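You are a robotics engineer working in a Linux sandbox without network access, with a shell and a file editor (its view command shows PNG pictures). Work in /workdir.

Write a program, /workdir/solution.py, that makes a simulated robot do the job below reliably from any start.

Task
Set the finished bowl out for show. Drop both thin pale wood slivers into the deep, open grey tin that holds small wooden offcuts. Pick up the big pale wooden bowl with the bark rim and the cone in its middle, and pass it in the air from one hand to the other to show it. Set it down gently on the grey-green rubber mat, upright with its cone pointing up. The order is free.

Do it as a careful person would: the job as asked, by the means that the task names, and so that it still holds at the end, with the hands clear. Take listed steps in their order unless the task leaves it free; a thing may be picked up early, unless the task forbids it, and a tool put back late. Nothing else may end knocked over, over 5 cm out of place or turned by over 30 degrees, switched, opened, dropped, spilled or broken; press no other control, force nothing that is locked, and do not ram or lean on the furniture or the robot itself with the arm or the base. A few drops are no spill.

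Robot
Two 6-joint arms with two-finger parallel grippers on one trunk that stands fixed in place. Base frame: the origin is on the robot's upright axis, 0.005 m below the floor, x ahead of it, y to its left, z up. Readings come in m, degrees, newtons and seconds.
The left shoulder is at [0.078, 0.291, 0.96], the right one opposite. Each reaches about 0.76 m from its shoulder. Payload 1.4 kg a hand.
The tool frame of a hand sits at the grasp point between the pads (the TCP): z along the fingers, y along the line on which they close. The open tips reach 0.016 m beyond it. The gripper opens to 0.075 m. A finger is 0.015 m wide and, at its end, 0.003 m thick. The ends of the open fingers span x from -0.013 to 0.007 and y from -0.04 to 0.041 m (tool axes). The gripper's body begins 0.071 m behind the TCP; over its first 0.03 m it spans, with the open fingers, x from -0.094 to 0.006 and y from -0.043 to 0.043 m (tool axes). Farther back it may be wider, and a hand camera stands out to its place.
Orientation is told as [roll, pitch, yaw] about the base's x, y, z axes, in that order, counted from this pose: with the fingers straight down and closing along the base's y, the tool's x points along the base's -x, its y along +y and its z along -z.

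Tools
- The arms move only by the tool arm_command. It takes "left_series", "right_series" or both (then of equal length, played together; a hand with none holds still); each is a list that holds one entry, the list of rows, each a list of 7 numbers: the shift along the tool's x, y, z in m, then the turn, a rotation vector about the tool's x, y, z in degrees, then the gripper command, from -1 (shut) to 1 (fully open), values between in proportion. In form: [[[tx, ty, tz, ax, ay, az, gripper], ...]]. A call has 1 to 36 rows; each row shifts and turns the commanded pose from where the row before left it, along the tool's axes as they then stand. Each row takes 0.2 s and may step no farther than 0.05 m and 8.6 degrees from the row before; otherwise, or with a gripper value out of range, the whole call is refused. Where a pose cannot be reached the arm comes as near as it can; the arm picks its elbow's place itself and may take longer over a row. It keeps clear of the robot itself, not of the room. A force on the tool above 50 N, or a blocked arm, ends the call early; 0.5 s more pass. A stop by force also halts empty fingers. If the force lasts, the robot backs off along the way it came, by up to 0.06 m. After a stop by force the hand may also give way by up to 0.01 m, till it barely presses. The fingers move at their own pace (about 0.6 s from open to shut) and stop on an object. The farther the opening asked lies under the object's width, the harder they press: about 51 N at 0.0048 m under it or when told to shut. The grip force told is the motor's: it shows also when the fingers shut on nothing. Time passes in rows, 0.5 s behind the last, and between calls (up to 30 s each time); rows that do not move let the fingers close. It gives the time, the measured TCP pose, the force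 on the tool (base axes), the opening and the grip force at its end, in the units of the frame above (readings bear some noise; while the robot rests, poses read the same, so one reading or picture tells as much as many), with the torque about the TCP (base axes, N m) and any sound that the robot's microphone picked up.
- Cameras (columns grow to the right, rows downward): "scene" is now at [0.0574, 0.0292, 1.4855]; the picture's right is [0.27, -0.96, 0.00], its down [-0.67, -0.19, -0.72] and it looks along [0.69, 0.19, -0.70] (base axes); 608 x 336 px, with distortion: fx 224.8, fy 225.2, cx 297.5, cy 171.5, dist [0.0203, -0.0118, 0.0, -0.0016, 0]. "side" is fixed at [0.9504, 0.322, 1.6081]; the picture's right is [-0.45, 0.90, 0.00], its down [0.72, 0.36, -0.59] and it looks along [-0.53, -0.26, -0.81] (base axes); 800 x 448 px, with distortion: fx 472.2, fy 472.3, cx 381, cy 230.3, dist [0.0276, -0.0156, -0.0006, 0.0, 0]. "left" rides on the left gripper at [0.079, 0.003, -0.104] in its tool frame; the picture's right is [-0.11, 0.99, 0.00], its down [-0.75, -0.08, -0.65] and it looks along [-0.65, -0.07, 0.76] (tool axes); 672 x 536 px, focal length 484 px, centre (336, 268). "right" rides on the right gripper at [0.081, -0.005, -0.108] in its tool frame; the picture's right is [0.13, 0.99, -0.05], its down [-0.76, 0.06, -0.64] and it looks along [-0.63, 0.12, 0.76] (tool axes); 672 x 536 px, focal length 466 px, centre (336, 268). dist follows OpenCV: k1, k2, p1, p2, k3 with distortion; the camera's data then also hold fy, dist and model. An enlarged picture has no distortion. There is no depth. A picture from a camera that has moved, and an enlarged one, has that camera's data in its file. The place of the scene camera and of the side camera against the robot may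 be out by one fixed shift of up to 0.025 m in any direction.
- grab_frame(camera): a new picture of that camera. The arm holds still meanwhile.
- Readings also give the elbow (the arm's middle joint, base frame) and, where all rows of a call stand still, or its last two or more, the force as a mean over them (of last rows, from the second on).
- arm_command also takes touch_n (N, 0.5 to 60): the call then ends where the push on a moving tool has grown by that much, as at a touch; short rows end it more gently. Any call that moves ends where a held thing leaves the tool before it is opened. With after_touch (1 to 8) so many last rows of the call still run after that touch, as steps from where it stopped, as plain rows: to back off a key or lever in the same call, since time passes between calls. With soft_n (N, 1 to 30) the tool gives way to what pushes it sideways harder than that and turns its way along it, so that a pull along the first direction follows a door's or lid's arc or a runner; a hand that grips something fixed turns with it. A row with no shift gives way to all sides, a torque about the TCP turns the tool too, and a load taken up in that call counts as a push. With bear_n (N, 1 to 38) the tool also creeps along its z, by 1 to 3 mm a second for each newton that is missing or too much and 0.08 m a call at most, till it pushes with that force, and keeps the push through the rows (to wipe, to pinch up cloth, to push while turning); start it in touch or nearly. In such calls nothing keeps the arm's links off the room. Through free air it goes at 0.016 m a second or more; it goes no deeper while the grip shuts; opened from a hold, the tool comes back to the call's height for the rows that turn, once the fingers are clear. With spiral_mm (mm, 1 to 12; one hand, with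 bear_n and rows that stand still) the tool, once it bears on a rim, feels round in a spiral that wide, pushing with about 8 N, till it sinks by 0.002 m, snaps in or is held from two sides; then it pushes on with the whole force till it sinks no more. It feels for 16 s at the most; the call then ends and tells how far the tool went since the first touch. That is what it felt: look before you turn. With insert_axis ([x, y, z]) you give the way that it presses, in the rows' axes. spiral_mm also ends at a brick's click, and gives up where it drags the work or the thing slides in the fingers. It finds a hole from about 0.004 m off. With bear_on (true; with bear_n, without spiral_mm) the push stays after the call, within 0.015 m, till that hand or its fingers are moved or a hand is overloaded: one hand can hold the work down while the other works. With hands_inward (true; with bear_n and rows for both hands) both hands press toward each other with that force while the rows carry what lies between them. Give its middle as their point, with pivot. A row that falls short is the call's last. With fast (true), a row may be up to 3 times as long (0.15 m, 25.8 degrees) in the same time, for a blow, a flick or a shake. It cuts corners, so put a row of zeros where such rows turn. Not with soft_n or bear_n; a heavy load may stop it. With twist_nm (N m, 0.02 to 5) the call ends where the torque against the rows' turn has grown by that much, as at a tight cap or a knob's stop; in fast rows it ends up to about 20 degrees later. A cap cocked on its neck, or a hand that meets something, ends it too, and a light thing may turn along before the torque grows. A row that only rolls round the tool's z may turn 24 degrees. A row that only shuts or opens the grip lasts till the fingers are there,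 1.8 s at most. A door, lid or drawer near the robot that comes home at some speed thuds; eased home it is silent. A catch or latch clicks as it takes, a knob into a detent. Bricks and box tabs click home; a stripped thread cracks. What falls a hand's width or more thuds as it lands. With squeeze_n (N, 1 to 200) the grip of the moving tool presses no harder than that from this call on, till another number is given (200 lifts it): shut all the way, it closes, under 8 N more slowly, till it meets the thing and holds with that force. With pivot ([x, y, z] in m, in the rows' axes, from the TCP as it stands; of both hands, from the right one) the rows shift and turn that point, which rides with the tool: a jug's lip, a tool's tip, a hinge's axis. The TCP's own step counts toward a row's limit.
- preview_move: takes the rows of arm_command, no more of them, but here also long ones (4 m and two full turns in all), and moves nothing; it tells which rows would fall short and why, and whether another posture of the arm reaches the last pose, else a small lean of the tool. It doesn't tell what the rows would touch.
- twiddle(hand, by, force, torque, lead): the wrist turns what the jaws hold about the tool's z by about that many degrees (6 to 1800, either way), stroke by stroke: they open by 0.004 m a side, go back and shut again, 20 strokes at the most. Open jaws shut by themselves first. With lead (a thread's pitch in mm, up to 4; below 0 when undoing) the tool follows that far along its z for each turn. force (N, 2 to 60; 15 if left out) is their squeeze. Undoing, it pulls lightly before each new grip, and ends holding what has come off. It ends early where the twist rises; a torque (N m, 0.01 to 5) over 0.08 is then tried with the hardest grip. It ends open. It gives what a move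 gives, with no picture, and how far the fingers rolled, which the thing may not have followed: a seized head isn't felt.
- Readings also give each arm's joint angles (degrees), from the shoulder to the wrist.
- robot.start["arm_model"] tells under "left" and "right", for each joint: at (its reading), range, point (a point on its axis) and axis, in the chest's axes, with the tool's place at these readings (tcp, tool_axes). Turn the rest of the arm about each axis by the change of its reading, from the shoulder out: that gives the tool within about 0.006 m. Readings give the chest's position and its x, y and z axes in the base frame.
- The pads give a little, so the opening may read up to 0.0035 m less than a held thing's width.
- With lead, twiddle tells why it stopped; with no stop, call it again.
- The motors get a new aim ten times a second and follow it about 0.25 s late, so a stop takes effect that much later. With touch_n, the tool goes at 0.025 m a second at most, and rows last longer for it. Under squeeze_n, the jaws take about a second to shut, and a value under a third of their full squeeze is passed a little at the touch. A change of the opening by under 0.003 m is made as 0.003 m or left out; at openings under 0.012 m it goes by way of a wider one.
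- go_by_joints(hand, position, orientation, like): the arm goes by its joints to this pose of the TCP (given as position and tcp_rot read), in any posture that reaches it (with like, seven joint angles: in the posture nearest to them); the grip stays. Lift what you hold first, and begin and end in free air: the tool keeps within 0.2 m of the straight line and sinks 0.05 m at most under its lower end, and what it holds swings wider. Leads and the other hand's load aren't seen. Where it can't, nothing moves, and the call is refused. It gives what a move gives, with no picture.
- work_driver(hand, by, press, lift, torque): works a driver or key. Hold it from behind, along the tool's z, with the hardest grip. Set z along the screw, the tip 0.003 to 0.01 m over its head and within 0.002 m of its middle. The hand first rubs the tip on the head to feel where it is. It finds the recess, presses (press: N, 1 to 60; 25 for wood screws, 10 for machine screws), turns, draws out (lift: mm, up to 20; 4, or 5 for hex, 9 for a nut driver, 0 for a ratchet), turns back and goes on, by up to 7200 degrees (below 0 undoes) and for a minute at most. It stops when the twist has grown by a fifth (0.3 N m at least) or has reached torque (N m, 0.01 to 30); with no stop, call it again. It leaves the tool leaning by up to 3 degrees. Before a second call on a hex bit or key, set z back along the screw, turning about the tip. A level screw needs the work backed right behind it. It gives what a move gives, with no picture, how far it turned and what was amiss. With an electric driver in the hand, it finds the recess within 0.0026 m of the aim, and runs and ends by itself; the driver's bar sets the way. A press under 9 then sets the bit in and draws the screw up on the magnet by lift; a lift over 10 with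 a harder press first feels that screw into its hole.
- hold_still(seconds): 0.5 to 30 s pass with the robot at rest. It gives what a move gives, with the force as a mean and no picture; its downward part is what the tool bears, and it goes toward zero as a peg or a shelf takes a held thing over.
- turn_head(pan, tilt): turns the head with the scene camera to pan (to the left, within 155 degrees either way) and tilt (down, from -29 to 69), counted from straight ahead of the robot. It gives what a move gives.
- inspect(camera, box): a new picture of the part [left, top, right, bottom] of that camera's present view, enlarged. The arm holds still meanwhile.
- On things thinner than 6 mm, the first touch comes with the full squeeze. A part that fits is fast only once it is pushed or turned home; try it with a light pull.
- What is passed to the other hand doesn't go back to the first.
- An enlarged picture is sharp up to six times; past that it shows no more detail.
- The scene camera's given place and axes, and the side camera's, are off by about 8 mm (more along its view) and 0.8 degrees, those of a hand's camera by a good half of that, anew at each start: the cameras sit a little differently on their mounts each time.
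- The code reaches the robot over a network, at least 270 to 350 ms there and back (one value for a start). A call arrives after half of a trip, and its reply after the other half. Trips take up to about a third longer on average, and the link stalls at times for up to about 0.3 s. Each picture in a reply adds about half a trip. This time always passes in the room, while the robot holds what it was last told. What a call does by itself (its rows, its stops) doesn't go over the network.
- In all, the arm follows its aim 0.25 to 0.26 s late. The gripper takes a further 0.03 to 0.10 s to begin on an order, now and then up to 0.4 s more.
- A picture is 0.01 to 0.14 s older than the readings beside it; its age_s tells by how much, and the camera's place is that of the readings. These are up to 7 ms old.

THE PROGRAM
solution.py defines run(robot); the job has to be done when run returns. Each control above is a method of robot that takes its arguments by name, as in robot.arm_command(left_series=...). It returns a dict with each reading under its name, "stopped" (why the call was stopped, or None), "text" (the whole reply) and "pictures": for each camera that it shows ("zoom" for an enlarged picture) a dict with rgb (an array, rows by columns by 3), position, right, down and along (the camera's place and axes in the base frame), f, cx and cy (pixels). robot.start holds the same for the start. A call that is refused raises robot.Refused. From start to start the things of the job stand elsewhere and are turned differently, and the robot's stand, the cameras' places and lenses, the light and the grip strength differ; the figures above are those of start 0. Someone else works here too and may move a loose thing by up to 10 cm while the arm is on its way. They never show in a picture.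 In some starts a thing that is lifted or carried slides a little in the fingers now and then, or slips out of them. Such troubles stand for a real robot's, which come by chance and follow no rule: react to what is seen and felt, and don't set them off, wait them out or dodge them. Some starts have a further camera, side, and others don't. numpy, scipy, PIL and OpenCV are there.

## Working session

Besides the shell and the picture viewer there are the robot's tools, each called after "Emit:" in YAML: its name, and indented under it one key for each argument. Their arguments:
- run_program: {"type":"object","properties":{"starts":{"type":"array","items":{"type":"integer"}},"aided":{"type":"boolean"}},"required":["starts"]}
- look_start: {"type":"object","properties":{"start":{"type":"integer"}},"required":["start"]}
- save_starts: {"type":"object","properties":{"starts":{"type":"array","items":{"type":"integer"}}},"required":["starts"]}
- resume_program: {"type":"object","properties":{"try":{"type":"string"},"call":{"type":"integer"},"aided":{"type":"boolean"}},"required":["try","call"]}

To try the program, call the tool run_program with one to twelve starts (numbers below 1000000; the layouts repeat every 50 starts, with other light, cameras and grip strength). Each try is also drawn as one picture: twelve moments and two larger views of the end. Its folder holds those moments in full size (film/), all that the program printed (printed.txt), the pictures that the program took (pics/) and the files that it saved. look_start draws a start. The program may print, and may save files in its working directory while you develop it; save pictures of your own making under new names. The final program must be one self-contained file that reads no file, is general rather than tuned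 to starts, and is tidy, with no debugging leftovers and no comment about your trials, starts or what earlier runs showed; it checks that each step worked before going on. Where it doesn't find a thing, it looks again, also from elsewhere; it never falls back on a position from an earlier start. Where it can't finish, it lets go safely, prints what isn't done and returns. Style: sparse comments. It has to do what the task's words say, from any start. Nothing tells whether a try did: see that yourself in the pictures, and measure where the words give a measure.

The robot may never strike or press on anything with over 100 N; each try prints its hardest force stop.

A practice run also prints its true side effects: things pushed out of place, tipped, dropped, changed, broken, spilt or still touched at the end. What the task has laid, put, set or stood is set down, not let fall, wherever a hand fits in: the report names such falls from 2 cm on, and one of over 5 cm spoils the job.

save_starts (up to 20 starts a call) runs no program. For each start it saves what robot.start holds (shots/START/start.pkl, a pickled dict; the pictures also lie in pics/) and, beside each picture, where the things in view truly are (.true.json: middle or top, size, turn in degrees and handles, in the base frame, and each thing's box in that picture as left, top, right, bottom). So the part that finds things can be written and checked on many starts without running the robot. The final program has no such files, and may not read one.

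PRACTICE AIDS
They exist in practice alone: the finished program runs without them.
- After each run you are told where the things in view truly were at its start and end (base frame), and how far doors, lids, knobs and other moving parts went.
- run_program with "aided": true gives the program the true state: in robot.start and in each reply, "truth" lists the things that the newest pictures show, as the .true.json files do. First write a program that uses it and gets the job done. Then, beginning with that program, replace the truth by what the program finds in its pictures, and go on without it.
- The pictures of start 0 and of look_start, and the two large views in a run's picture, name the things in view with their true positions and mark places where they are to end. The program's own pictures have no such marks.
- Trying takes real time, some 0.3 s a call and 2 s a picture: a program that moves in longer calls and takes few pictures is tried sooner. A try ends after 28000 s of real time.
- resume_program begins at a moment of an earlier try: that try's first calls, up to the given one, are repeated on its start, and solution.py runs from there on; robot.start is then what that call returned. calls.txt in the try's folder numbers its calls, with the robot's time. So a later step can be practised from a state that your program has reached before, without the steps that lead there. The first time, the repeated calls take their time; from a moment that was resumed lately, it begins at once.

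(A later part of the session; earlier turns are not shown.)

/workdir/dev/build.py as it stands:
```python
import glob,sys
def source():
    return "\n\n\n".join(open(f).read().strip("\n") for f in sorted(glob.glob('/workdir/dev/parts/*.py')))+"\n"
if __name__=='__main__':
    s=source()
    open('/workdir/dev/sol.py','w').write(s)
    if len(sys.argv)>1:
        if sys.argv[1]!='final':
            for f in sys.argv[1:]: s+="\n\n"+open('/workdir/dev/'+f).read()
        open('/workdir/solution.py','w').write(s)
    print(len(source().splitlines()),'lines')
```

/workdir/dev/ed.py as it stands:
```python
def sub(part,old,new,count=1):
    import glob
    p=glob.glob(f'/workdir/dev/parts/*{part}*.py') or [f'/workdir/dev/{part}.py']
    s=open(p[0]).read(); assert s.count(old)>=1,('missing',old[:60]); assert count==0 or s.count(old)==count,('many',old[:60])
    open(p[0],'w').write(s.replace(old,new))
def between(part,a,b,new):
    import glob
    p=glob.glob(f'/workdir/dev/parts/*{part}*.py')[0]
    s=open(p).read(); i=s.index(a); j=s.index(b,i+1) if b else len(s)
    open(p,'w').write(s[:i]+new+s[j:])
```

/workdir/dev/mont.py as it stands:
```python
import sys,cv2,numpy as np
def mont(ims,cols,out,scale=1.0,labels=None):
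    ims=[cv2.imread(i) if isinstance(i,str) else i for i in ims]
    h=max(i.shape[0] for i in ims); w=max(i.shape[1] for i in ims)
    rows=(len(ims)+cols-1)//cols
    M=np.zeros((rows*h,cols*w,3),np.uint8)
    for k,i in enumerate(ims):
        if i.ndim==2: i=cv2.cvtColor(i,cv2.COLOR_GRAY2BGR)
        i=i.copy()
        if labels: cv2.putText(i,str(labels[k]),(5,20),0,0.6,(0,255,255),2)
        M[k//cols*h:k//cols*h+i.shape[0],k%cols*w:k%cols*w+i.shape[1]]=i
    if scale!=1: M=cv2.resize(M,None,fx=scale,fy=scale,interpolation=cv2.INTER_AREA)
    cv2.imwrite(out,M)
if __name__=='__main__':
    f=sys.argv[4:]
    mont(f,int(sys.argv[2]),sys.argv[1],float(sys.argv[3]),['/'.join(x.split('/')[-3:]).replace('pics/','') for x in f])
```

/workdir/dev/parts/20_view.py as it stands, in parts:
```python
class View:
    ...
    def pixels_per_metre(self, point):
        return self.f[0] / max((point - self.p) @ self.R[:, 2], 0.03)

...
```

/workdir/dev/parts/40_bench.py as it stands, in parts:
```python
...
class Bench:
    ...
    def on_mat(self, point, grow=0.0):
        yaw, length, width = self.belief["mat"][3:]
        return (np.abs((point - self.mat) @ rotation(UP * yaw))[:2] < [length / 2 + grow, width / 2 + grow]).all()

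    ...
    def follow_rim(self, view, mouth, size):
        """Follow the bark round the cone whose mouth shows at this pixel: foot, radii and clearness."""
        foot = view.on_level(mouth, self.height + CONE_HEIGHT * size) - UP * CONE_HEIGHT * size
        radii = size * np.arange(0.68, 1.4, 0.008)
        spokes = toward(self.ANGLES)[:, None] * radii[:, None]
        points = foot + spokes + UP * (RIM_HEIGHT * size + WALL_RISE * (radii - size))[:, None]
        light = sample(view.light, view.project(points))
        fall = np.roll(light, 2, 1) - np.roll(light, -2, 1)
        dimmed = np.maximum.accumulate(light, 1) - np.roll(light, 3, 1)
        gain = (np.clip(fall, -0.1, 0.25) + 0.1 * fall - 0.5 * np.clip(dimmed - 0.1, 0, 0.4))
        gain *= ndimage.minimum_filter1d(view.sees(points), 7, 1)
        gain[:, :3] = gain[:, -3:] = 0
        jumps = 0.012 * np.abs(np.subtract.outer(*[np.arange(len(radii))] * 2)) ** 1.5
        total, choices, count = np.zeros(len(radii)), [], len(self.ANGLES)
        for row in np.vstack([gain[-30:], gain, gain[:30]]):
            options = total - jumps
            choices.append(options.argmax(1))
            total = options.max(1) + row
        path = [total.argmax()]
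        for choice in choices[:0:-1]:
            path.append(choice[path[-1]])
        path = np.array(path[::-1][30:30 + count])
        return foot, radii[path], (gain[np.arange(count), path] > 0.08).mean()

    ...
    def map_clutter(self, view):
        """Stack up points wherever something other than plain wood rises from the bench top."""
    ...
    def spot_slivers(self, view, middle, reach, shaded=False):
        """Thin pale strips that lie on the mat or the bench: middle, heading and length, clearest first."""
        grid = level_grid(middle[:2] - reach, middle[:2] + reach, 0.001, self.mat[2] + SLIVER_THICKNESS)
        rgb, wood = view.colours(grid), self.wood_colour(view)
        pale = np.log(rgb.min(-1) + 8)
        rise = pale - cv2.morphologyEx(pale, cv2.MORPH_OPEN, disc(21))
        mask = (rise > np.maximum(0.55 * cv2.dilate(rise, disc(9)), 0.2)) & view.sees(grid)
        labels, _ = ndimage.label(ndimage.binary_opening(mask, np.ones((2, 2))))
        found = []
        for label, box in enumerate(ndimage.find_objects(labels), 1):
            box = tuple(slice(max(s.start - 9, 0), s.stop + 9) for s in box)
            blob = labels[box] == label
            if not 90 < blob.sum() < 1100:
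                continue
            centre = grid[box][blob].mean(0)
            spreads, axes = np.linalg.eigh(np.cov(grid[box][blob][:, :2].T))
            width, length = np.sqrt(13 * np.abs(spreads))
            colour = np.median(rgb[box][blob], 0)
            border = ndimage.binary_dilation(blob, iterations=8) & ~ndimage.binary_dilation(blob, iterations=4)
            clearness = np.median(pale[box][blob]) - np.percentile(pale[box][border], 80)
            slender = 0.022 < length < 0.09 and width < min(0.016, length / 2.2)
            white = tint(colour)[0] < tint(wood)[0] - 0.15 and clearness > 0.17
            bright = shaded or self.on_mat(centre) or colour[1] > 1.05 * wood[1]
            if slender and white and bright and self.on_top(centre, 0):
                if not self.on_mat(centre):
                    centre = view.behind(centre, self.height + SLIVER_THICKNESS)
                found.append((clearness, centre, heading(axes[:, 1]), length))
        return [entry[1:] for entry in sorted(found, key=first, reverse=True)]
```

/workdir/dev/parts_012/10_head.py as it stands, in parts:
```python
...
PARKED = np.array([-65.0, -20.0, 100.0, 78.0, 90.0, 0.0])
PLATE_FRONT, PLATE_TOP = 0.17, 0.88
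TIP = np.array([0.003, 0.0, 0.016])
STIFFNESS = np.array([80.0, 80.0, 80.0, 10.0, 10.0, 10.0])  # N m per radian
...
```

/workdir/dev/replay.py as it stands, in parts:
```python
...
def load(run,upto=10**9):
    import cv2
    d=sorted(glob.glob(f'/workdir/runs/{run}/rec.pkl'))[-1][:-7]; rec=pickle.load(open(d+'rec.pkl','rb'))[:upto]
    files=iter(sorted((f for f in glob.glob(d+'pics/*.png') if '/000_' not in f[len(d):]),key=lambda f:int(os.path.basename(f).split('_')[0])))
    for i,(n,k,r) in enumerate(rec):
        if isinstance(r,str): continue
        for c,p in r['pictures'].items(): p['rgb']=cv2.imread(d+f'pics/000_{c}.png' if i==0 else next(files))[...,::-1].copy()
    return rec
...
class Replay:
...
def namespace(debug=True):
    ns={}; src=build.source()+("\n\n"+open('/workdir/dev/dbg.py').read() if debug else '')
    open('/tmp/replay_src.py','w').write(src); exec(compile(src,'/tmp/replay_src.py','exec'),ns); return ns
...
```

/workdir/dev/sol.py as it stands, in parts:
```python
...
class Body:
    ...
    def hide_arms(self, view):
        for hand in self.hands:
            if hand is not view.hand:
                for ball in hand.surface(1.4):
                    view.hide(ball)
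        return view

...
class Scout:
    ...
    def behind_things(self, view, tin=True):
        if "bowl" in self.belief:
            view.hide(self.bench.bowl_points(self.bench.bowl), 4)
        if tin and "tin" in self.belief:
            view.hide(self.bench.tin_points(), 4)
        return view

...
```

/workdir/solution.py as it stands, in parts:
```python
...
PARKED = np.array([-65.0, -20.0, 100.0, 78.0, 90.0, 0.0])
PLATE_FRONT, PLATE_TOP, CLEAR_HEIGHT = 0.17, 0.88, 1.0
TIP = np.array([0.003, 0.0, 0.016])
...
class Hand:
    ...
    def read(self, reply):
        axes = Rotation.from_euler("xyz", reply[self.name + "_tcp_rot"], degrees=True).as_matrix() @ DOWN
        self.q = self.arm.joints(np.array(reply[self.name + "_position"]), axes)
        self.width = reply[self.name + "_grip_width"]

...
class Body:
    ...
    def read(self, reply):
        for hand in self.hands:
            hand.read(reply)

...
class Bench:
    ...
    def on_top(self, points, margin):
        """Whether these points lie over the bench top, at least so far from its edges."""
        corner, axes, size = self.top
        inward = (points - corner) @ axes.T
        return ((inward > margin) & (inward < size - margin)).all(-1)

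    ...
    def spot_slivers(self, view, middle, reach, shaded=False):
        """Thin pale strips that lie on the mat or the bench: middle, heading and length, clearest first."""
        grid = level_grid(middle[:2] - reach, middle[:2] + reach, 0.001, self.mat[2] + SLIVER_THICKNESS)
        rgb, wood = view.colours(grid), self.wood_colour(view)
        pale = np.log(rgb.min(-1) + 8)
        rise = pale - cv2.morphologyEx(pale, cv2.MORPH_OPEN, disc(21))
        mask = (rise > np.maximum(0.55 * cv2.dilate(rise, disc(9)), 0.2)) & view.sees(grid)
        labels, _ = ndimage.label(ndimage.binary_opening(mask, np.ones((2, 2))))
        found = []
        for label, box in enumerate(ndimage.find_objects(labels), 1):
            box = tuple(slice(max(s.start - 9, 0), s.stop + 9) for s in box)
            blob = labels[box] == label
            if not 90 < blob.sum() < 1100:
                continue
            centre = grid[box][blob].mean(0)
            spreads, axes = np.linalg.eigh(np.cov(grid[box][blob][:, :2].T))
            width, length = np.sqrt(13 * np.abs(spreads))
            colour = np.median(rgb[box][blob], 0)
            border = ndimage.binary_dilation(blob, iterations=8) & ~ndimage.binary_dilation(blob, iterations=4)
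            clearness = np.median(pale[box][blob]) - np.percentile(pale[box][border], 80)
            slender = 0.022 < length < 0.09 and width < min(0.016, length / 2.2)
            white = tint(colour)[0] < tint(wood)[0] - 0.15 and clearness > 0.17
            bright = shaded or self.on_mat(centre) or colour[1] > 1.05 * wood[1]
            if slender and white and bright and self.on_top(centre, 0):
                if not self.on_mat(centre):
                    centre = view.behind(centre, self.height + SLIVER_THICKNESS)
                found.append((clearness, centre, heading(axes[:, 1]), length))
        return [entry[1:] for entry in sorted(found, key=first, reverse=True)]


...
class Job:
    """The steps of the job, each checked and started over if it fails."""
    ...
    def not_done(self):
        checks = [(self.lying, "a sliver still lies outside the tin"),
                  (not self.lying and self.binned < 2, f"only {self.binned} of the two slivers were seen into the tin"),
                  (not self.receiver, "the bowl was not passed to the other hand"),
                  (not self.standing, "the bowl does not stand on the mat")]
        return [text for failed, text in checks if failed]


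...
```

Emit:
run_program:
  starts: [39,13,14,15,16,17,19,21,22,23]
  aided: true

```text
start 39: the program ran to its end; ended at 275 s after 148 calls; force stops 0; side effects: none; picture: runs/015_start39/film.png
truly, at the start (base frame, m): wood sliver middle [0.436, 0.035, 0.842], turned -8.0 degrees; scrap tin middle [0.356, -0.257, 0.866], turned 12.0 degrees; wood sliver middle [0.419, -0.059, 0.842], turned -8.0 degrees; volcano bowl middle [0.468, 0.311, 0.899], turned 82.0 degrees; rubber mat top [0.46, -0.012, 0.84], turned -10.0 degrees; parted off stub middle [0.378, -0.252, 0.85], turned 12.0 degrees; oil bottle middle [0.5, -0.438, 0.908], turned 97.0 degrees; parted off stub middle [0.349, -0.279, 0.855], turned 12.0 degrees; felt wax applicator middle [0.599, -0.43, 0.855], turned -56.0 degrees; parted off stub middle [0.341, -0.24, 0.852], turned 12.0 degrees; oil applicator middle [0.669, -0.28, 0.855], turned 60.0 degrees; lid middle [0.5, -0.438, 0.977], turned 97.0 degrees; mount board show card middle [0.639, -0.544, 0.836], turned -93.0 degrees; rubber mat middle [0.46, -0.012, 0.838], turned -8.0 degrees; wax lid middle [0.814, -0.361, 0.868], turned 7.0 degrees; wax tin middle [0.814, -0.361, 0.85], turned 7.0 degrees
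truly, at the end (base frame, m): wood sliver middle [0.351, -0.263, 0.848], turned -34.0 degrees; scrap tin middle [0.356, -0.257, 0.866], turned 12.0 degrees; wood sliver middle [0.358, -0.263, 0.841], turned -25.0 degrees; volcano bowl middle [0.464, -0.003, 0.904], turned 6.0 degrees; rubber mat top [0.462, -0.001, 0.84], turned -10.0 degrees; parted off stub middle [0.349, -0.279, 0.855], turned 13.0 degrees; lid middle [0.5, -0.438, 0.977], turned 97.0 degrees; parted off stub middle [0.341, -0.24, 0.852], turned 12.0 degrees; oil bottle middle [0.5, -0.438, 0.908], turned 97.0 degrees; parted off stub middle [0.378, -0.252, 0.85], turned 12.0 degrees; lid middle [0.564, 0.569, 0.936], turned 128.0 degrees
truly, parts that move: bench cupboard door turns from 0 (shut) to 100 (open) degrees: 0 at the start, 0 to 0 on the way, 0 at the end; top drawer slides from 0 (shut) to 380 (open) mm: 0 at the start, 0 to 0 on the way, 0 at the end; second drawer slides from 0 (shut) to 380 (open) mm: 0 at the start, 0 to 0 on the way, 0 at the end
Setback: the sliver no longer lies where it lay.
Done.

start 13: the program ran to its end; ended at 269 s after 135 calls; force stops 0; side effects: none; picture: runs/015_start13/film.png
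truly, at the start (base frame, m): wood sliver middle [0.423, 0.081, 0.765], turned -1.0 degrees; scrap tin middle [0.513, -0.167, 0.786], turned 13.0 degrees; wood sliver middle [0.418, -0.004, 0.765], turned -1.0 degrees; volcano bowl middle [0.433, 0.342, 0.816], turned -94.0 degrees; rubber mat top [0.449, 0.042, 0.763], turned -3.0 degrees; lid middle [0.4, -0.37, 0.9], turned -19.0 degrees; rubber mat middle [0.449, 0.042, 0.761], turned -1.0 degrees; parted off stub middle [0.5, -0.152, 0.775], turned 13.0 degrees; penetrating oil can middle [0.4, -0.37, 0.833], turned -19.0 degrees; parted off stub middle [0.508, -0.186, 0.775], turned 13.0 degrees; parted off stub middle [0.532, -0.162, 0.772], turned 13.0 degrees
truly, at the end (base frame, m): wood sliver middle [0.506, -0.164, 0.77], turned 37.0 degrees; scrap tin middle [0.513, -0.167, 0.786], turned 13.0 degrees; wood sliver middle [0.512, -0.163, 0.764], turned 41.0 degrees; volcano bowl middle [0.447, 0.045, 0.82], turned 161.0 degrees; rubber mat top [0.45, 0.046, 0.763], turned -4.0 degrees; lid middle [0.4, -0.37, 0.9], turned -19.0 degrees; lid middle [0.392, 0.703, 0.975], turned -116.0 degrees; penetrating oil can middle [0.4, -0.37, 0.833], turned -19.0 degrees; deionised water bottle middle [0.392, 0.703, 0.87], turned -116.0 degrees
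truly, parts that move: bench cupboard door turns from 0 (shut) to 100 (open) degrees: 0 at the start, 0 to 0 on the way, 0 at the end; top drawer slides from 0 (shut) to 339 (open) mm: 0 at the start, 0 to 0 on the way, 0 at the end; second drawer slides from 0 (shut) to 339 (open) mm: 0 at the start, 0 to 0 on the way, 0 at the end
Done.

start 14: the program ran to its end; ended at 251 s after 138 calls; force stops 0; side effects: none; picture: runs/015_start14/film.png
truly, at the start (base frame, m): wood sliver middle [0.435, -0.107, 0.777], turned -7.0 degrees; scrap tin middle [0.537, -0.399, 0.799], turned 174.0 degrees; wood sliver middle [0.422, -0.193, 0.777], turned -7.0 degrees; volcano bowl middle [0.471, 0.193, 0.829], turned -97.0 degrees; rubber mat top [0.457, -0.15, 0.775], turned -9.0 degrees; rubber mat middle [0.457, -0.15, 0.773], turned -7.0 degrees; parted off stub middle [0.516, -0.397, 0.784], turned 174.0 degrees; parted off stub middle [0.546, -0.418, 0.786], turned 174.0 degrees; polish cap middle [0.68, 0.129, 0.868], turned -8.0 degrees; felt wax applicator middle [0.623, -0.349, 0.791], turned 12.0 degrees
truly, at the end (base frame, m): wood sliver middle [0.545, -0.399, 0.779], turned 30.0 degrees; scrap tin middle [0.537, -0.399, 0.799], turned 174.0 degrees; wood sliver middle [0.547, -0.4, 0.786], turned -34.0 degrees; volcano bowl middle [0.456, -0.155, 0.833], turned -174.0 degrees; rubber mat top [0.458, -0.149, 0.775], turned -9.0 degrees; glue bottle middle [0.456, 0.477, 0.858], turned 108.0 degrees
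truly, parts that move: bench cupboard door turns from 0 (shut) to 100 (open) degrees: 0 at the start, 0 to 0 on the way, 0 at the end; top drawer slides from 0 (shut) to 345 (open) mm: 0 at the start, 0 to 0 on the way, 0 at the end; second drawer slides from 0 (shut) to 345 (open) mm: 0 at the start, 0 to 0 on the way, 0 at the end
Done.

start 15: the program ran to its end; ended at 267 s after 145 calls; force stops 0; side effects: none; picture: runs/015_start15/film.png
truly, at the start (base frame, m): wood sliver middle [0.408, -0.069, 0.775], turned -4.0 degrees; scrap tin middle [0.47, -0.372, 0.796], turned -86.0 degrees; wood sliver middle [0.399, -0.155, 0.775], turned -4.0 degrees; volcano bowl middle [0.469, 0.141, 0.827], turned -6.0 degrees; rubber mat top [0.433, -0.11, 0.774], turned -6.0 degrees; parted off stub middle [0.452, -0.363, 0.786], turned -86.0 degrees; rubber mat middle [0.433, -0.11, 0.771], turned -4.0 degrees; parted off stub middle [0.486, -0.361, 0.785], turned -86.0 degrees; parted off stub middle [0.471, -0.392, 0.783], turned -86.0 degrees; felt wax applicator middle [0.634, -0.313, 0.789], turned 15.0 degrees; oil applicator middle [0.655, -0.189, 0.789], turned 36.0 degrees; mount board show card middle [0.622, -0.412, 0.769], turned -88.0 degrees
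truly, at the end (base frame, m): wood sliver middle [0.48, -0.378, 0.778], turned 12.0 degrees; scrap tin middle [0.47, -0.372, 0.796], turned -86.0 degrees; wood sliver middle [0.463, -0.376, 0.774], turned 19.0 degrees; volcano bowl middle [0.43, -0.111, 0.832], turned -21.0 degrees; rubber mat top [0.433, -0.11, 0.774], turned -6.0 degrees; parted off stub middle [0.452, -0.363, 0.786], turned -87.0 degrees; parted off stub middle [0.471, -0.394, 0.783], turned -86.0 degrees
truly, parts that move: bench cupboard door turns from 0 (shut) to 100 (open) degrees: 0 at the start, 0 to 0 on the way, 0 at the end; top drawer slides from 0 (shut) to 345 (open) mm: 0 at the start, 0 to 0 on the way, 0 at the end; second drawer slides from 0 (shut) to 345 (open) mm: 0 at the start, 0 to 0 on the way, 0 at the end
Setback: the bowl no longer stands where it stood.
Done.

start 16: the program ran to its end; ended at 245 s after 133 calls; force stops 0; side effects: none; picture: runs/015_start16/film.png
truly, at the start (base frame, m): wood sliver middle [0.451, -0.087, 0.852], turned -2.0 degrees; scrap tin middle [0.47, -0.406, 0.875], turned -159.0 degrees; wood sliver middle [0.444, -0.181, 0.852], turned -2.0 degrees; volcano bowl middle [0.497, 0.214, 0.908], turned 98.0 degrees; rubber mat top [0.479, -0.131, 0.85], turned -4.0 degrees; parted off stub middle [0.474, -0.384, 0.864], turned -159.0 degrees; parted off stub middle [0.449, -0.414, 0.861], turned -159.0 degrees; parted off stub middle [0.488, -0.42, 0.862], turned -159.0 degrees; rubber mat middle [0.479, -0.131, 0.847], turned -2.0 degrees; felt wax applicator middle [0.633, -0.353, 0.866], turned -31.0 degrees; oil applicator middle [0.72, -0.228, 0.866], turned -20.0 degrees; mount board show card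 middle [0.684, -0.482, 0.846], turned -93.0 degrees; top drawer middle [0.605, 0.445, 0.709], slid to 0.0 (shut 0.0, open 0.378); rubber stamp middle [0.779, -0.421, 0.886], turned -94.0 degrees; second drawer middle [0.605, 0.445, 0.574], slid to 0.0 (shut 0.0, open 0.378); bench cupboard door middle [0.368, -0.144, 0.468], turned to 0.0 degrees (shut 0.0, open 100.0)
truly, at the end (base frame, m): wood sliver middle [0.471, -0.396, 0.858], turned -24.0 degrees; scrap tin middle [0.47, -0.406, 0.875], turned -159.0 degrees; wood sliver middle [0.475, -0.4, 0.851], turned -8.0 degrees; volcano bowl middle [0.478, -0.131, 0.914], turned -8.0 degrees; rubber mat top [0.48, -0.129, 0.85], turned -4.0 degrees; parted off stub middle [0.449, -0.414, 0.861], turned -159.0 degrees; parted off stub middle [0.474, -0.382, 0.864], turned -159.0 degrees; parted off stub middle [0.488, -0.421, 0.862], turned -159.0 degrees
truly, parts that move: top drawer slides from 0 (shut) to 378 (open) mm: 0 at the start, 0 to 0 on the way, 0 at the end; second drawer slides from 0 (shut) to 378 (open) mm: 0 at the start, 0 to 0 on the way, 0 at the end; bench cupboard door turns from 0 (shut) to 100 (open) degrees: 0 at the start, 0 to 0 on the way, 0 at the end
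Done.

start 17: the program ran to its end; ended at 263 s after 136 calls; force stops 0; side effects: none; picture: runs/015_start17/film.png
truly, at the start (base frame, m): wood sliver middle [0.449, 0.122, 0.742], turned 1.0 degrees; scrap tin middle [0.564, -0.111, 0.762], turned -109.0 degrees; wood sliver middle [0.447, 0.04, 0.742], turned 1.0 degrees; volcano bowl middle [0.44, 0.415, 0.792], turned 96.0 degrees; rubber mat top [0.476, 0.085, 0.741], turned -1.0 degrees; rubber mat middle [0.476, 0.085, 0.738], turned 1.0 degrees; parted off stub middle [0.558, -0.129, 0.75], turned -109.0 degrees; lid middle [0.563, -0.289, 0.868], turned -72.0 degrees; parted off stub middle [0.583, -0.107, 0.752], turned -109.0 degrees; penetrating oil can middle [0.563, -0.289, 0.806], turned -72.0 degrees
truly, at the end (base frame, m): wood sliver middle [0.558, -0.114, 0.744], turned -28.0 degrees; scrap tin middle [0.564, -0.111, 0.762], turned -108.0 degrees; wood sliver middle [0.569, -0.099, 0.744], turned 48.0 degrees; volcano bowl middle [0.471, 0.084, 0.797], turned 7.0 degrees; rubber mat top [0.476, 0.085, 0.741], turned -1.0 degrees
truly, parts that move: bench cupboard door turns from 0 (shut) to 100 (open) degrees: 0 at the start, 0 to 0 on the way, 0 at the end; top drawer slides from 0 (shut) to 332 (open) mm: 0 at the start, 0 to 0 on the way, 0 at the end; second drawer slides from 0 (shut) to 332 (open) mm: 0 at the start, 0 to 0 on the way, 0 at the end
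Done.

start 19: the program ran to its end; ended at 246 s after 133 calls; force stops 0; side effects: none; picture: runs/015_start19/film.png
truly, at the start (base frame, m): wood sliver middle [0.467, 0.146, 0.874], turned -2.0 degrees; scrap tin middle [0.469, -0.172, 0.897], turned 51.0 degrees; wood sliver middle [0.459, 0.05, 0.874], turned -2.0 degrees; volcano bowl middle [0.504, 0.435, 0.932], turned 84.0 degrees; rubber mat top [0.496, 0.101, 0.872], turned -4.0 degrees; parted off stub middle [0.477, -0.193, 0.885], turned 51.0 degrees; parted off stub middle [0.483, -0.154, 0.882], turned 51.0 degrees; rubber mat middle [0.496, 0.101, 0.869], turned -2.0 degrees; felt wax applicator middle [0.663, -0.355, 0.887], turned -24.0 degrees; top drawer middle [0.622, 0.459, 0.728], slid to 0.0 (shut 0.0, open 0.386); mount board show card middle [0.689, -0.489, 0.867], turned -92.0 degrees; oil applicator middle [0.738, -0.273, 0.887], turned 29.0 degrees; bench cupboard door middle [0.375, -0.14, 0.481], turned to 0.0 degrees (shut 0.0, open 100.0)
truly, at the end (base frame, m): wood sliver middle [0.475, -0.17, 0.877], turned -37.0 degrees; scrap tin middle [0.469, -0.172, 0.897], turned 51.0 degrees; wood sliver middle [0.48, -0.176, 0.873], turned -46.0 degrees; volcano bowl middle [0.496, 0.097, 0.937], turned -6.0 degrees; rubber mat top [0.496, 0.101, 0.872], turned -4.0 degrees
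truly, parts that move: top drawer slides from 0 (shut) to 386 (open) mm: 0 at the start, 0 to 0 on the way, 0 at the end; bench cupboard door turns from 0 (shut) to 100 (open) degrees: 0 at the start, 0 to 0 on the way, 0 at the end; second drawer slides from 0 (shut) to 386 (open) mm: 0 at the start, 0 to 0 on the way, 0 at the end
Done.

start 21: the program ran to its end; ended at 323 s after 178 calls; force stops 0; side effects: none; picture: runs/015_start21/film.png
truly, at the start (base frame, m): wood sliver middle [0.403, -0.115, 0.853], turned 1.0 degrees; scrap tin middle [0.481, -0.365, 0.876], turned 172.0 degrees; wood sliver middle [0.401, -0.211, 0.853], turned 1.0 degrees; volcano bowl middle [0.501, 0.119, 0.911], turned 2.0 degrees; rubber mat top [0.434, -0.158, 0.851], turned -1.0 degrees; parted off stub middle [0.459, -0.362, 0.861], turned 172.0 degrees; rubber mat middle [0.434, -0.158, 0.849], turned 1.0 degrees; parted off stub middle [0.494, -0.348, 0.866], turned 172.0 degrees; parted off stub middle [0.489, -0.386, 0.863], turned 172.0 degrees; top drawer middle [0.492, 0.551, 0.708], slid to 0.0 (shut 0.0, open 0.385); oil applicator middle [0.633, -0.132, 0.868], turned 23.0 degrees; birch blank middle [0.67, 0.391, 0.878], turned 3.0 degrees; mount board show card middle [0.676, -0.378, 0.847], turned -88.0 degrees; felt wax applicator middle [0.705, -0.214, 0.868], turned 36.0 degrees; sanding block middle [0.64, 0.583, 0.862], turned 83.0 degrees; second drawer middle [0.491, 0.551, 0.571], slid to 0.0 (shut 0.0, open 0.385)
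truly, at the end (base frame, m): wood sliver middle [0.478, -0.354, 0.857], turned -38.0 degrees; scrap tin middle [0.481, -0.365, 0.876], turned 172.0 degrees; wood sliver middle [0.495, -0.366, 0.852], turned -5.0 degrees; volcano bowl middle [0.433, -0.158, 0.916], turned -88.0 degrees; rubber mat top [0.435, -0.157, 0.851], turned -1.0 degrees; parted off stub middle [0.459, -0.362, 0.861], turned 172.0 degrees; parted off stub middle [0.489, -0.386, 0.863], turned 172.0 degrees
truly, parts that move: top drawer slides from 0 (shut) to 385 (open) mm: 0 at the start, 0 to 0 on the way, 0 at the end; second drawer slides from 0 (shut) to 385 (open) mm: 0 at the start, 0 to 0 on the way, 0 at the end; bench cupboard door turns from 0 (shut) to 100 (open) degrees: 0 at the start, 0 to 0 on the way, 0 at the end
Setback: the sliver no longer lies where it lay.
Setback: the fingers did not get the sliver.
Done.

start 22: the program ran to its end; ended at 265 s after 137 calls; force stops 0; side effects: none; picture: runs/015_start22/film.png
truly, at the start (base frame, m): wood sliver middle [0.494, 0.064, 0.778], turned -2.0 degrees; scrap tin middle [0.555, -0.303, 0.8], turned -55.0 degrees; wood sliver middle [0.488, -0.023, 0.778], turned -2.0 degrees; volcano bowl middle [0.628, 0.268, 0.83], turned -9.0 degrees; rubber mat top [0.52, 0.023, 0.776], turned -4.0 degrees; rubber mat middle [0.52, 0.023, 0.774], turned -2.0 degrees; parted off stub middle [0.534, -0.305, 0.788], turned -55.0 degrees; parted off stub middle [0.564, -0.284, 0.788], turned -55.0 degrees; glue bottle middle [0.412, -0.448, 0.863], turned -47.0 degrees
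truly, at the end (base frame, m): wood sliver middle [0.563, -0.299, 0.784], turned -19.0 degrees; scrap tin middle [0.555, -0.303, 0.8], turned -55.0 degrees; wood sliver middle [0.549, -0.295, 0.78], turned -36.0 degrees; volcano bowl middle [0.525, 0.026, 0.835], turned -70.0 degrees; rubber mat top [0.522, 0.029, 0.776], turned -5.0 degrees; glue bottle middle [0.412, -0.448, 0.863], turned -47.0 degrees
truly, parts that move: top drawer slides from 0 (shut) to 348 (open) mm: 0 at the start, 0 to 0 on the way, 0 at the end; bench cupboard door turns from 0 (shut) to 100 (open) degrees: 0 at the start, 0 to 0 on the way, 0 at the end; second drawer slides from 0 (shut) to 348 (open) mm: 0 at the start, 0 to 0 on the way, 0 at the end
Done.

start 23: the program ran to its end; ended at 276 s after 149 calls; force stops 0; side effects: none; picture: runs/015_start23/film.png
truly, at the start (base frame, m): wood sliver middle [0.474, -0.117, 0.758], turned 6.0 degrees; scrap tin middle [0.485, -0.361, 0.778], turned -150.0 degrees; wood sliver middle [0.48, -0.201, 0.758], turned 6.0 degrees; volcano bowl middle [0.495, 0.198, 0.808], turned 85.0 degrees; rubber mat top [0.505, -0.153, 0.756], turned 4.0 degrees; parted off stub middle [0.484, -0.341, 0.769], turned -150.0 degrees; parted off stub middle [0.468, -0.37, 0.766], turned -150.0 degrees; rubber mat middle [0.505, -0.153, 0.754], turned 6.0 degrees; parted off stub middle [0.501, -0.37, 0.766], turned -150.0 degrees
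truly, at the end (base frame, m): wood sliver middle [0.492, -0.355, 0.759], turned 2.0 degrees; scrap tin middle [0.485, -0.361, 0.778], turned -150.0 degrees; wood sliver middle [0.486, -0.363, 0.769], turned -20.0 degrees; volcano bowl middle [0.5, -0.15, 0.812], turned -50.0 degrees; rubber mat top [0.505, -0.153, 0.756], turned 4.0 degrees; parted off stub middle [0.468, -0.37, 0.766], turned -150.0 degrees
truly, parts that move: bench cupboard door turns from 0 (shut) to 100 (open) degrees: 0 at the start, 0 to 0 on the way, 0 at the end; top drawer slides from 0 (shut) to 335 (open) mm: 0 at the start, 0 to 0 on the way, 0 at the end; second drawer slides from 0 (shut) to 335 (open) mm: 0 at the start, 0 to 0 on the way, 0 at the end
Setback: the sliver no longer lies where it lay.
Done.
```

```bash
cd /workdir/dev; python summ.py 015; for d in ../runs/015*; do f=$(ls $d/state*.pkl 2>/dev/null| head -1); [ -n "$f" ] && cp $f states/$(basename $d).pkl; done; grep -n "did not get" -B16 ../runs/015_start21/out.txt | cut -c1-190; sed -n '122,131p' ../runs/012_start12/calls.txt | cut -c1-150
```

```text
015_start13 pinch 0.026r 0.0628r 0.0256r hand 5.19 F12 e17 sh 0.9 0.92 0.81 tilt 3
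      135 264 fit mat scene FAILED err [-4 -1 9]
015_start14 pinch 0.609r 0.609r 0.685r hand 1.46 F11 e19 sh 0.92 0.92 0.78 tilt 4
       70 125 fit tin scene FAILED err [252 -29]
       81 132 fit tin scene FAILED err [252 -29]
      135 246 fit tin scene FAILED err [252 -29]
015_start15 pinch 0.00194r 0.00234r 0.00148r hand 0.158 0.215 F9 e10 sh 0.96 0.95 0.89 tilt 4
       86 146 fit bowl scene FAILED [477 147 -0][-0.3 -0.2 -0.0] true [558 106 3] tilt 0 yaw -6.0
       86 146 recover (the bowl no longer stands where it stood)
      145 262 fit mat scene FAILED err [5 6 -1]
015_start16 pinch 0.01r 0.0107r 0.00973r hand 1.2 F9 e20 sh 0.94 0.93 0.85 tilt 6
015_start17 pinch 0.028r 0.205r 0.366r hand 18.4 F10 e16 sh 0.96 0.89 0.8 tilt 4
      136 258 fit mat scene FAILED err [-9 -7 1]
015_start19 pinch 0.377r 1.6l 1.61l hand 0.9 F10 e18 sh 0.93 0.88 0.82 tilt 4
015_start21 pinch 0.00657r 0.00787r 0.00589r 14.7r 13.6r 13.6r hand 0.815 F15 e16 sh 0.92 0.91 0.8 tilt 5
       74 124 uncover ([0.636 -0.336 0.853])
       86 144 fit mat right FAILED err [3 -1 2]
       86 144 recover (the sliver no longer lies where it lay)
      100 168 fit mat right FAILED err [4 -1 2]
      103 173 fit mat right FAILED err [4 -1 2]
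      105 176 fit mat right FAILED err [4 -1 2]
      108 186 recover (the fingers did not get the sliver)
      163 290 fit mat scene FAILED err [2 -0 0]
      175 318 fit tin scene FAILED err [364 91]
015_start22 pinch 0.000255r 0.334r 0.36r hand 2.08 F8 e15 sh 0.87 0.91 0.8 tilt 5
       8 20 fit mat left FAILED err [-15 -3 24]
015_start23 pinch 0.0129r 0.0128r 0.0125r 0.00187r hand 2.25 F11 e18 sh 0.88 0.94 0.87 tilt 4
       51 88 recover (the sliver no longer lies where it lay)
      135 246 fit mat scene FAILED err [-11 -0 4]
015_start39 pinch 0.0212r 0.126r 0.0807r 0.0212r 0.258r hand 1.46 F10 e9 sh 0.95 0.92 0.78 tilt 4
       22 38 recover (the sliver no longer lies where it lay)
128- 97   154       travel (right,([0.611 -0.304 0.944],R(z-52,x116)),0.034)
129- 98   164         mv r [273 -278 1070] e [1 -2 -2] [0.4 -0.4 -0.1] q [5 -20 101 77 89 -1] w33.9/0 F [2 -0 1] 
130- 99   168         mv r [608 -303 947] e [-4 0 2] [0.4 0.1 0.0] q [6 50 45 61 124 59] w33.9/0 F [-14 -3 -4] 
131-100   168       fit fingers FAILED right
132-100   168       fit mat right FAILED err [4 -1 2]
133-100   168       slivers right []
134-101   172       mv r [630 -327 904] e [-2 2 8] [-0.3 -0.7 -0.3] q [4 54 47 52 124 57] w33.9/0 F [-4 0 0] 
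135-102   173       mv r [632 -330 897] e [0 -0 0] [-0.0 -0.4 0.1] q [3 55 47 51 123 56] w33.9/0 F [-0 1 1] 
136-103   173       fit mat right FAILED err [4 -1 2]
137-103   173       slivers right []
138-104   176       mv r [632 -330 872] e [0 -1 -0] [0.3 -0.1 0.2] q [3 56 52 47 123 56] w23.0/0 F [2 1 2] 
139-105   176       fit mat right FAILED err [4 -1 2]
140-105   176       slivers right [('[638 -413 852]', 100, 58, '[143 -47 -0]')]
141-106   180       mv r [634 -329 864] e [2 0 10] [0.1 -0.6 0.2] q [3 56 53 44 123 56] w23.4/0 F [5 2 5] 
142-107   183       mv r [635 -330 864] e [4 -1 10] [-0.5 -1.4 0.1] q [3 55 54 43 124 56] w0.0/46 F [-2 -1 3] 
143-108   186       mv r [630 -330 914] e [-1 -1 -2] [-0.4 0.0 0.1] q [3 56 42 56 124 56] w0.0/46 F [2 -0 0] 
144:108   186     recover (the fingers did not get the sliver)
122 195.8 s inspect
123 196.3 s inspect
124 196.8 s inspect
125 197.3 s inspect
126 199.4 s turn_head
127 199.8 s grab_frame
128 200.3 s inspect
129 200.8 s inspect
130 201.4 s inspect
131 201.9 s inspect
```

```bash
cd /workdir/dev; grep -n "slivers" ../runs/015_start21/out.txt | cut -c1-170; python mont.py /tmp/m.jpg 2 1.1 ../runs/015_start21/o074*slivers* ../runs/015_start21/o105*slivers*; sed -n '102,107p' ../runs/012_start12/calls.txt
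```

```text
15:  8    20   clear_slivers ()
20: 15    20     find_slivers ()
21: 17    20       slivers scene [('[406 -220 854]', 179, 38, '[5 -9 1]'), ('[408 -122 854]', -180, 60, '[5 -7 1]')]
29: 20    33       slivers right [('[404 -218 856]', -180, 37, '[3 -7 3]')]
32: 22    37       slivers right [('[404 -217 857]', 180, 38, '[3 -6 4]')]
36: 25    42       slivers right [('[403 -217 858]', 180, 38, '[2 -6 5]')]
56: 43    71     find_slivers ()
57: 45    71       slivers scene [('[406 -116 859]', -180, 58, '[2 -2 6]'), ('[637 -336 854]', 91, 52, '[143 30 2]')]
64: 48    84       slivers right [('[405 -116 859]', -180, 59, '[1 -2 6]')]
67: 50    88       slivers right [('[405 -115 859]', -180, 58, '[1 -1 6]')]
71: 53    93       slivers right [('[405 -115 859]', -180, 59, '[1 -1 6]')]
92: 72   124     find_slivers ()
93: 74   124       slivers scene [('[636 -336 853]', 91, 50, '[141 30 1]')]
100: 81   124     find_slivers ()
101: 83   124       slivers scene [('[636 -335 852]', 91, 51, '[141 31 0]')]
108: 86   144       slivers right []
124: 95   154     find_slivers ()
125: 97   154       slivers scene [('[637 -335 852]', 91, 51, '[142 31 -0]')]
133:100   168       slivers right []
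137:103   173       slivers right []
140:105   176       slivers right [('[638 -413 852]', 100, 58, '[143 -47 -0]')]
159:117   194     find_slivers ()
160:119   194       slivers scene []
102 174.2 s inspect
103 177.7 s arm_command
104 178.7 s go_by_joints
105 181.5 s arm_command
106 186.2 s arm_command
107 186.5 s grab_frame
```

View /tmp/m.jpg

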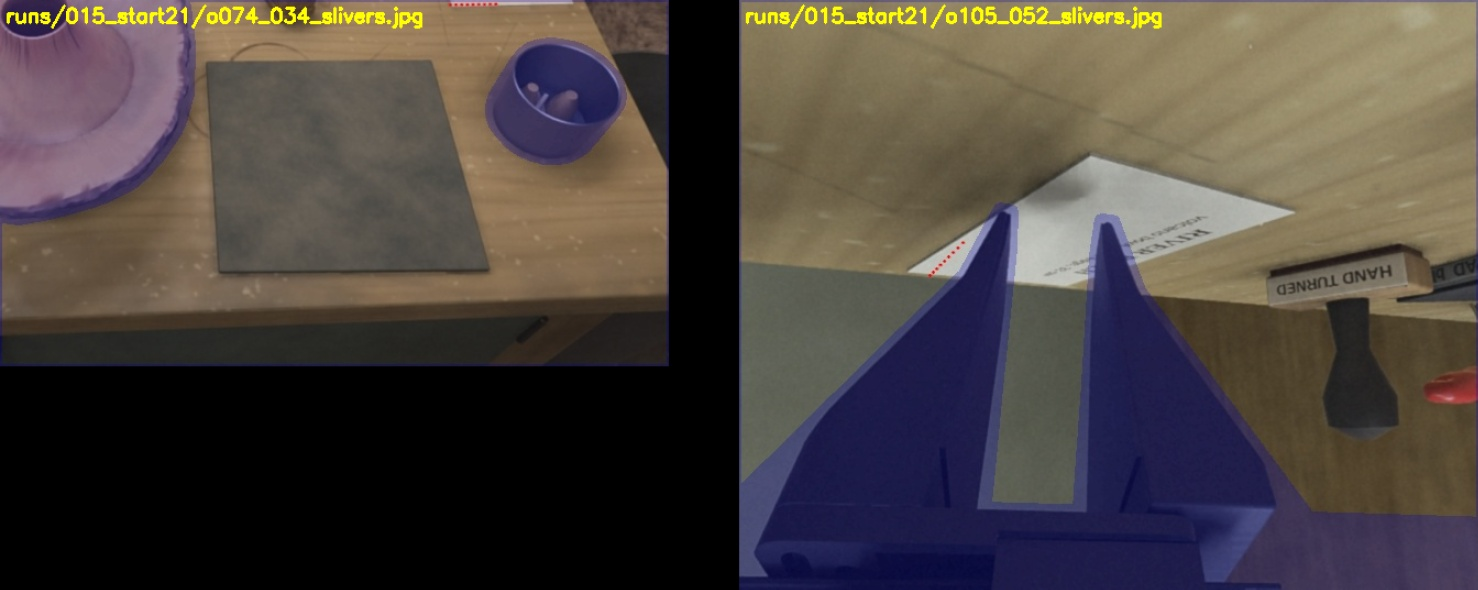

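```bash
cd /workdir/dev; python - <<'E'
from ed import *
sub('bench','''        found = []
        for label, box in enumerate''','''        pictured, found = np.pad(rgb.any(-1)[1:-1, 1:-1], 1), []
        for label, box in enumerate''')
sub('bench','''            if not 90 < blob.sum() < 1100:
''','''            border = ndimage.binary_dilation(blob, iterations=8) & ~ndimage.binary_dilation(blob, iterations=4)
            if not 90 < blob.sum() < 1100 or not pictured[box][border].all():
''')
sub('bench','''            border = ndimage.binary_dilation(blob, iterations=8) & ~ndimage.binary_dilation(blob, iterations=4)
            clearness''','''            clearness''')
E
cat > fsl.py <<'E'
import sys; sys.path.insert(0,'/workdir/dev')
import replay,state,glob,os,numpy as np
ns=replay.namespace(False); n=miss=tot=0
for d in sorted(sum((glob.glob(f'/workdir/runs/{p}*') for p in sys.argv[1:]),[])):
    S=sorted(glob.glob(d+'/state*.pkl'))
    if not S: continue
    rec=replay.load(os.path.basename(d))
    for f in S:
        j,v,st=state.load(ns,f); b=j.bench; b.map_clutter(v); k=int(f[-7:-4])
        for i in range(k-7,min(k+4,len(rec))):
            if rec[i][0]!='inspect': continue
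            view=j.scout.behind_things(j.body.hide_arms(ns['View'](rec[i][2]['pictures']['zoom'],j.belief,'scene'))); n+=1
            T=[np.array(t['centre']) for t in st['truth'] if t['name']=='wood sliver' and np.linalg.norm(t['centre']-b.tin)>0.07]
            F=b.spot_slivers(view,b.mat,0.35)
            for s in F:
                if min([np.linalg.norm(s[0]-t) for t in T]+[9])>0.03: print('FALSE',d[-11:],i,s[0].round(3),round(s[1]),round(s[2],3),'ppm',int(view.pixels_per_metre(s[0])),'from mat %.2f tin %.2f'%(np.linalg.norm(s[0]-b.mat),np.linalg.norm(s[0]-b.tin)))
            if i>k:
              for t in T:
                tot+=1
                if min([np.linalg.norm(s[0]-t) for s in F]+[9])>0.03: print('MISS',d[-11:],i,t,b.on_mat(t))
                elif not b.on_mat(t): print('offmat ok',d[-11:],i)
print(n,tot)
E
time timeout 550 python fsl.py 013 015
```

```text
FALSE 015_start22 133 [ 0.831 -0.139  0.778] 170 0.054 ppm 790 from mat 0.35 tin 0.32
FALSE 015_start39 94 [0.773 0.197 0.841] -161 0.034 ppm 808 from mat 0.38 tin 0.62
486 122
real	1m17.043s
user	1m14.316s
sys	0m2.098s
```

```bash
cd /workdir/dev; python - <<'E'
from ed import *
sub('bench','if slender and white and bright and self.on_top(centre, 0):','if slender and white and bright and self.on_top(centre, 0) and centre[0] < FARTHEST:')
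sub('head','PLATE_FRONT, PLATE_TOP, CLEAR_HEIGHT = 0.17, 0.88, 1.0','PLATE_FRONT, PLATE_TOP = 0.17, 0.88\nCLEAR_HEIGHT, FARTHEST = 1.0, 0.72')
E
cat > hybrid.py <<'E'
"""python hybrid.py RUN N 'code': solution that takes up RUN's state after N calls and runs code."""
import sys,pickle,base64,os,replay,build
run,N,code=sys.argv[1],int(sys.argv[2]),sys.argv[3]
ns={}; exec(open(f'/workdir/runs/{run}/solution.py').read(),ns)
r=replay.Replay(run); r.rec=r.rec[:N+1]; jobs=[]; J=ns['Job']; i0=J.__init__
def init(s,rb): i0(s,rb); jobs.append(s)
J.__init__=init; os.makedirs('/tmp/rp',exist_ok=True); os.chdir('/tmp/rp')
try: ns['run'](r)
except replay.End as e: print(e)
j=jobs[0]; pick=lambda o,keys:{k:getattr(o,k) for k in keys.split() if hasattr(o,k)}
st=dict(belief=pick(j.belief,'mean cov slots'),bench=pick(j.bench,'radii flaws top eye'),body=pick(j.body,'gaze'),scout=pick(j.scout,'pan'),job=pick(j,'binned lying pinched'),hands=[pick(h,'weight held opening aim trim told q width') for h in j.hands],receiver=j.receiver and j.hands.index(j.receiver))
src=build.source()+"\n\n"+open('/workdir/dev/dbg.py').read()+f'''
import base64
def _run(robot):
    st = pickle.loads(base64.b64decode({base64.b64encode(pickle.dumps(st))!r}))
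    real = robot.start; robot.start = pickle.loads(base64.b64decode({base64.b64encode(pickle.dumps({k:v for k,v in r.start.items() if k!='pictures'}))!r}))
    job = Job(robot)
    for k in ('belief', 'bench', 'body', 'scout'): vars(getattr(job, k)).update(st[k])
    vars(job).update(st['job']); job.receiver = None if st['receiver'] is None else job.hands[st['receiver']]
    for h, s in zip(job.hands, st['hands']): vars(h).update(s)
    left, right = job.hands
    {code}
    print(job.not_done())
'''
open('/workdir/solution.py','w').write(src)
E
python hybrid.py 012_start12 104 'job.recover("slip"); job.attempt(job.show_bowl)'
```

```text
Setback: a move was cut short: stopped in row 10 (left hand): the held thing left the tool; the commanded pose is now the measured one.
diverged at 105: arm_command
```

Emit:
resume_program:
  try: "012_start12"
  call: 104
  aided: true

```text
start 12: the program ran to its end; ended at 380 s after 120 calls; force stops 0; side effects: none; picture: runs/016_start12/film.png
truly, at the start (base frame, m): wood sliver middle [0.492, -0.012, 0.867], turned 5.0 degrees; scrap tin middle [0.502, -0.403, 0.891], turned -92.0 degrees; wood sliver middle [0.497, -0.109, 0.867], turned 5.0 degrees; volcano bowl middle [0.529, 0.303, 0.925], turned -86.0 degrees; rubber mat top [0.526, -0.053, 0.865], turned 3.0 degrees; parted off stub middle [0.482, -0.391, 0.878], turned -92.0 degrees; parted off stub middle [0.522, -0.392, 0.877], turned -92.0 degrees; parted off stub middle [0.501, -0.426, 0.876], turned -92.0 degrees; rubber mat middle [0.526, -0.053, 0.862], turned 5.0 degrees; felt wax applicator middle [0.716, -0.298, 0.882], turned -4.0 degrees; top drawer middle [0.574, 0.466, 0.72], slid to 0.0 (shut 0.0, open 0.388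); oil applicator middle [0.727, -0.201, 0.882], turned -12.0 degrees; mount board show card middle [0.754, -0.469, 0.86], turned -87.0 degrees; second drawer middle [0.573, 0.466, 0.582], slid to 0.0 (shut 0.0, open 0.388); bench cupboard door middle [0.401, -0.161, 0.473], turned to 0.0 degrees (shut 0.0, open 100.0)
truly, at the end (base frame, m): wood sliver middle [0.503, -0.411, 0.87], turned -7.0 degrees; scrap tin middle [0.502, -0.403, 0.891], turned -92.0 degrees; wood sliver middle [0.507, -0.408, 0.866], turned -9.0 degrees; volcano bowl middle [0.525, -0.053, 0.93], turned -161.0 degrees; rubber mat top [0.527, -0.053, 0.865], turned 3.0 degrees; parted off stub middle [0.482, -0.39, 0.878], turned -92.0 degrees; parted off stub middle [0.5, -0.428, 0.876], turned -92.0 degrees; parted off stub middle [0.523, -0.391, 0.877], turned -92.0 degrees
truly, parts that move: top drawer slides from 0 (shut) to 388 (open) mm: 0 at the start, 0 to 0 on the way, 0 at the end; second drawer slides from 0 (shut) to 388 (open) mm: 0 at the start, 0 to 0 on the way, 0 at the end; bench cupboard door turns from 0 (shut) to 100 (open) degrees: 0 at the start, 0 to 0 on the way, 0 at the end
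Setback: slip.
[]
```

```bash
cd /workdir/dev; grep -v "mouth" ../runs/016_start12/out.txt | sed -n '10,52p' | cut -c1-175
```

```text
  3   187   let_go (left)
  3   187   let_go (right)
  3   187 attempt (method)
  3   187   show_bowl ()
  3   187     survey ()
 43   212       fit bowl scene 0.95 [528 250 19][17.3 27.8 -15.6] true [558 240 9] tilt 33 yaw -104.0
 45   212       fit tin scene 0.95 err [3 -14]
 47   212       fit mat scene 1.00 err [-3 -5 -3]
 47   212     right_bowl ()
 47   212       righting -> (1.75,([-0.111 0.040 0.062],R(z-20,x-110))) 0.0s
 47   212       grip_bowl (left,([-0.111 0.040 0.062],R(z-20,x-110)))
 47   212         travel (left,([0.451 0.314 1.091],R(z-38,x-125)),0.05)
 48   223           mv l [261 351 1070] e [2 1 -1] [-0.2 0.3 0.1] q [-16 -19 100 78 90 0] w50.3/0 F [1 2 0] 
 49   226           mv l [448 317 1092] e [-3 2 0] [0.8 -0.1 0.1] q [-16 21 60 82 68 39] w50.3/0 F [-5 -1 -4] 
 50   226         fit bowl scene 0.95 [530 252 18][17.3 27.7 -15.7] true [558 240 9] tilt 33 yaw -104.0
 51   226         fit bowl left 0.93 [530 252 18][17.6 27.7 -15.1] true [558 240 9] tilt 33 yaw -104.0
 52   230         mv l [451 313 1049] e [1 1 -3] [-0.3 0.4 -0.4] q [-15 18 74 71 68 40] w50.3/0 F [3 2 2] 
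 53   232         mv l [450 312 1052] e [0 0 0] [0.1 -0.1 0.4] q [-15 18 74 71 69 41] w50.3/0 F [4 2 2] 
 54   232         fit bowl scene 0.94 [530 251 18][17.6 27.7 -15.2] true [558 240 9] tilt 33 yaw -104.0
 55   232         fit bowl left 0.91 [529 251 19][17.7 27.7 -14.9] true [558 240 9] tilt 33 yaw -104.0
 56   236         mv l [476 292 999] e [-1 1 7] [-0.2 -1.0 -0.1] q [-11 20 84 56 70 45] w50.3/0 F [1 1 2] 
 57   238         mv l [477 290 989] e [-0 -0 -3] [0.2 0.2 -0.2] q [-11 21 84 56 71 45] w50.3/0 F [-2 -0 -0] 
 58   241         mv l [475 291 988] e [-2 1 -4] [0.6 0.9 -0.0] q [-11 21 84 57 71 45] w11.2/55 F [-2 1 0] W0.0/0.4
 58   241       set_down (left,([0.529 0.251 0.858],R(z0,x-12)))
 60   254         mv l [428 314 919] e [-1 2 -7] [1.8 1.0 0.3] q [-25 8 136 -5 46 47] w11.2/55 F [2 -1 0] W0.0/1.6
 61   260         mv l [427 315 916] e [-2 2 1] [1.1 -0.2 -0.1] q [-25 9 137 -8 45 47] w11.2/55 F [-2 1 4] W0.0/0.8
 61   260         release_bowl (left)
 62   263           mv l [429 313 916] e [-0 1 1] [0.2 -0.4 -0.0] q [-25 9 137 -9 44 49] w49.4/0 F [-0 -1 1] 
 62   263       withdraw (left)
 63   266         mv l [375 344 941] e [-2 -1 -7] [-0.2 0.8 0.4] q [-36 -0 137 11 38 35] w49.4/0 F [0 -3 -3] 
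 63   266         park (left)
 64   271           mv l [151 484 1070] e [-1 -0 -2] [-0.4 0.1 0.1] q [-65 -20 100 78 90 -0] w49.4/0 F [1 -2 -1] 
 64   271     survey ()
 67   271       fit bowl scene 0.95 [525 253 0][0.4 -0.2 -11.0] true [523 258 2] tilt 0 yaw -97.0
 69   271       fit tin scene 0.95 err [-2 -8]
 71   271       fit mat scene 1.00 err [-2 -5 -3]
 71   271     pass_bowl ()
 71   271       handover -> (1.09,(([-0.110 0.040 0.062],R(z-20,x-110)),([0.525 0.019 0.931],R(z0,x-56)))) 1.1s
 71   271       pick_bowl (left,([-0.110 0.040 0.062],R(z-20,x-110)))
 71   271         grip_bowl (left,([-0.110 0.040 0.062],R(z-20,x-110)))
 71   271           travel (left,([0.371 0.345 1.032],R(z-31,x-121)),0.05)
 72   279             mv l [228 422 1069] e [-0 3 -2] [-0.3 0.1 0.3] q [-38 -20 100 78 90 -0] w49.4/0 F [-1 2 -0] 
 73   282             mv l [371 348 1034] e [0 3 2] [0.8 0.0 0.3] q [-37 -10 124 33 38 35] w49.4/0 F [-1 2 2] 
```

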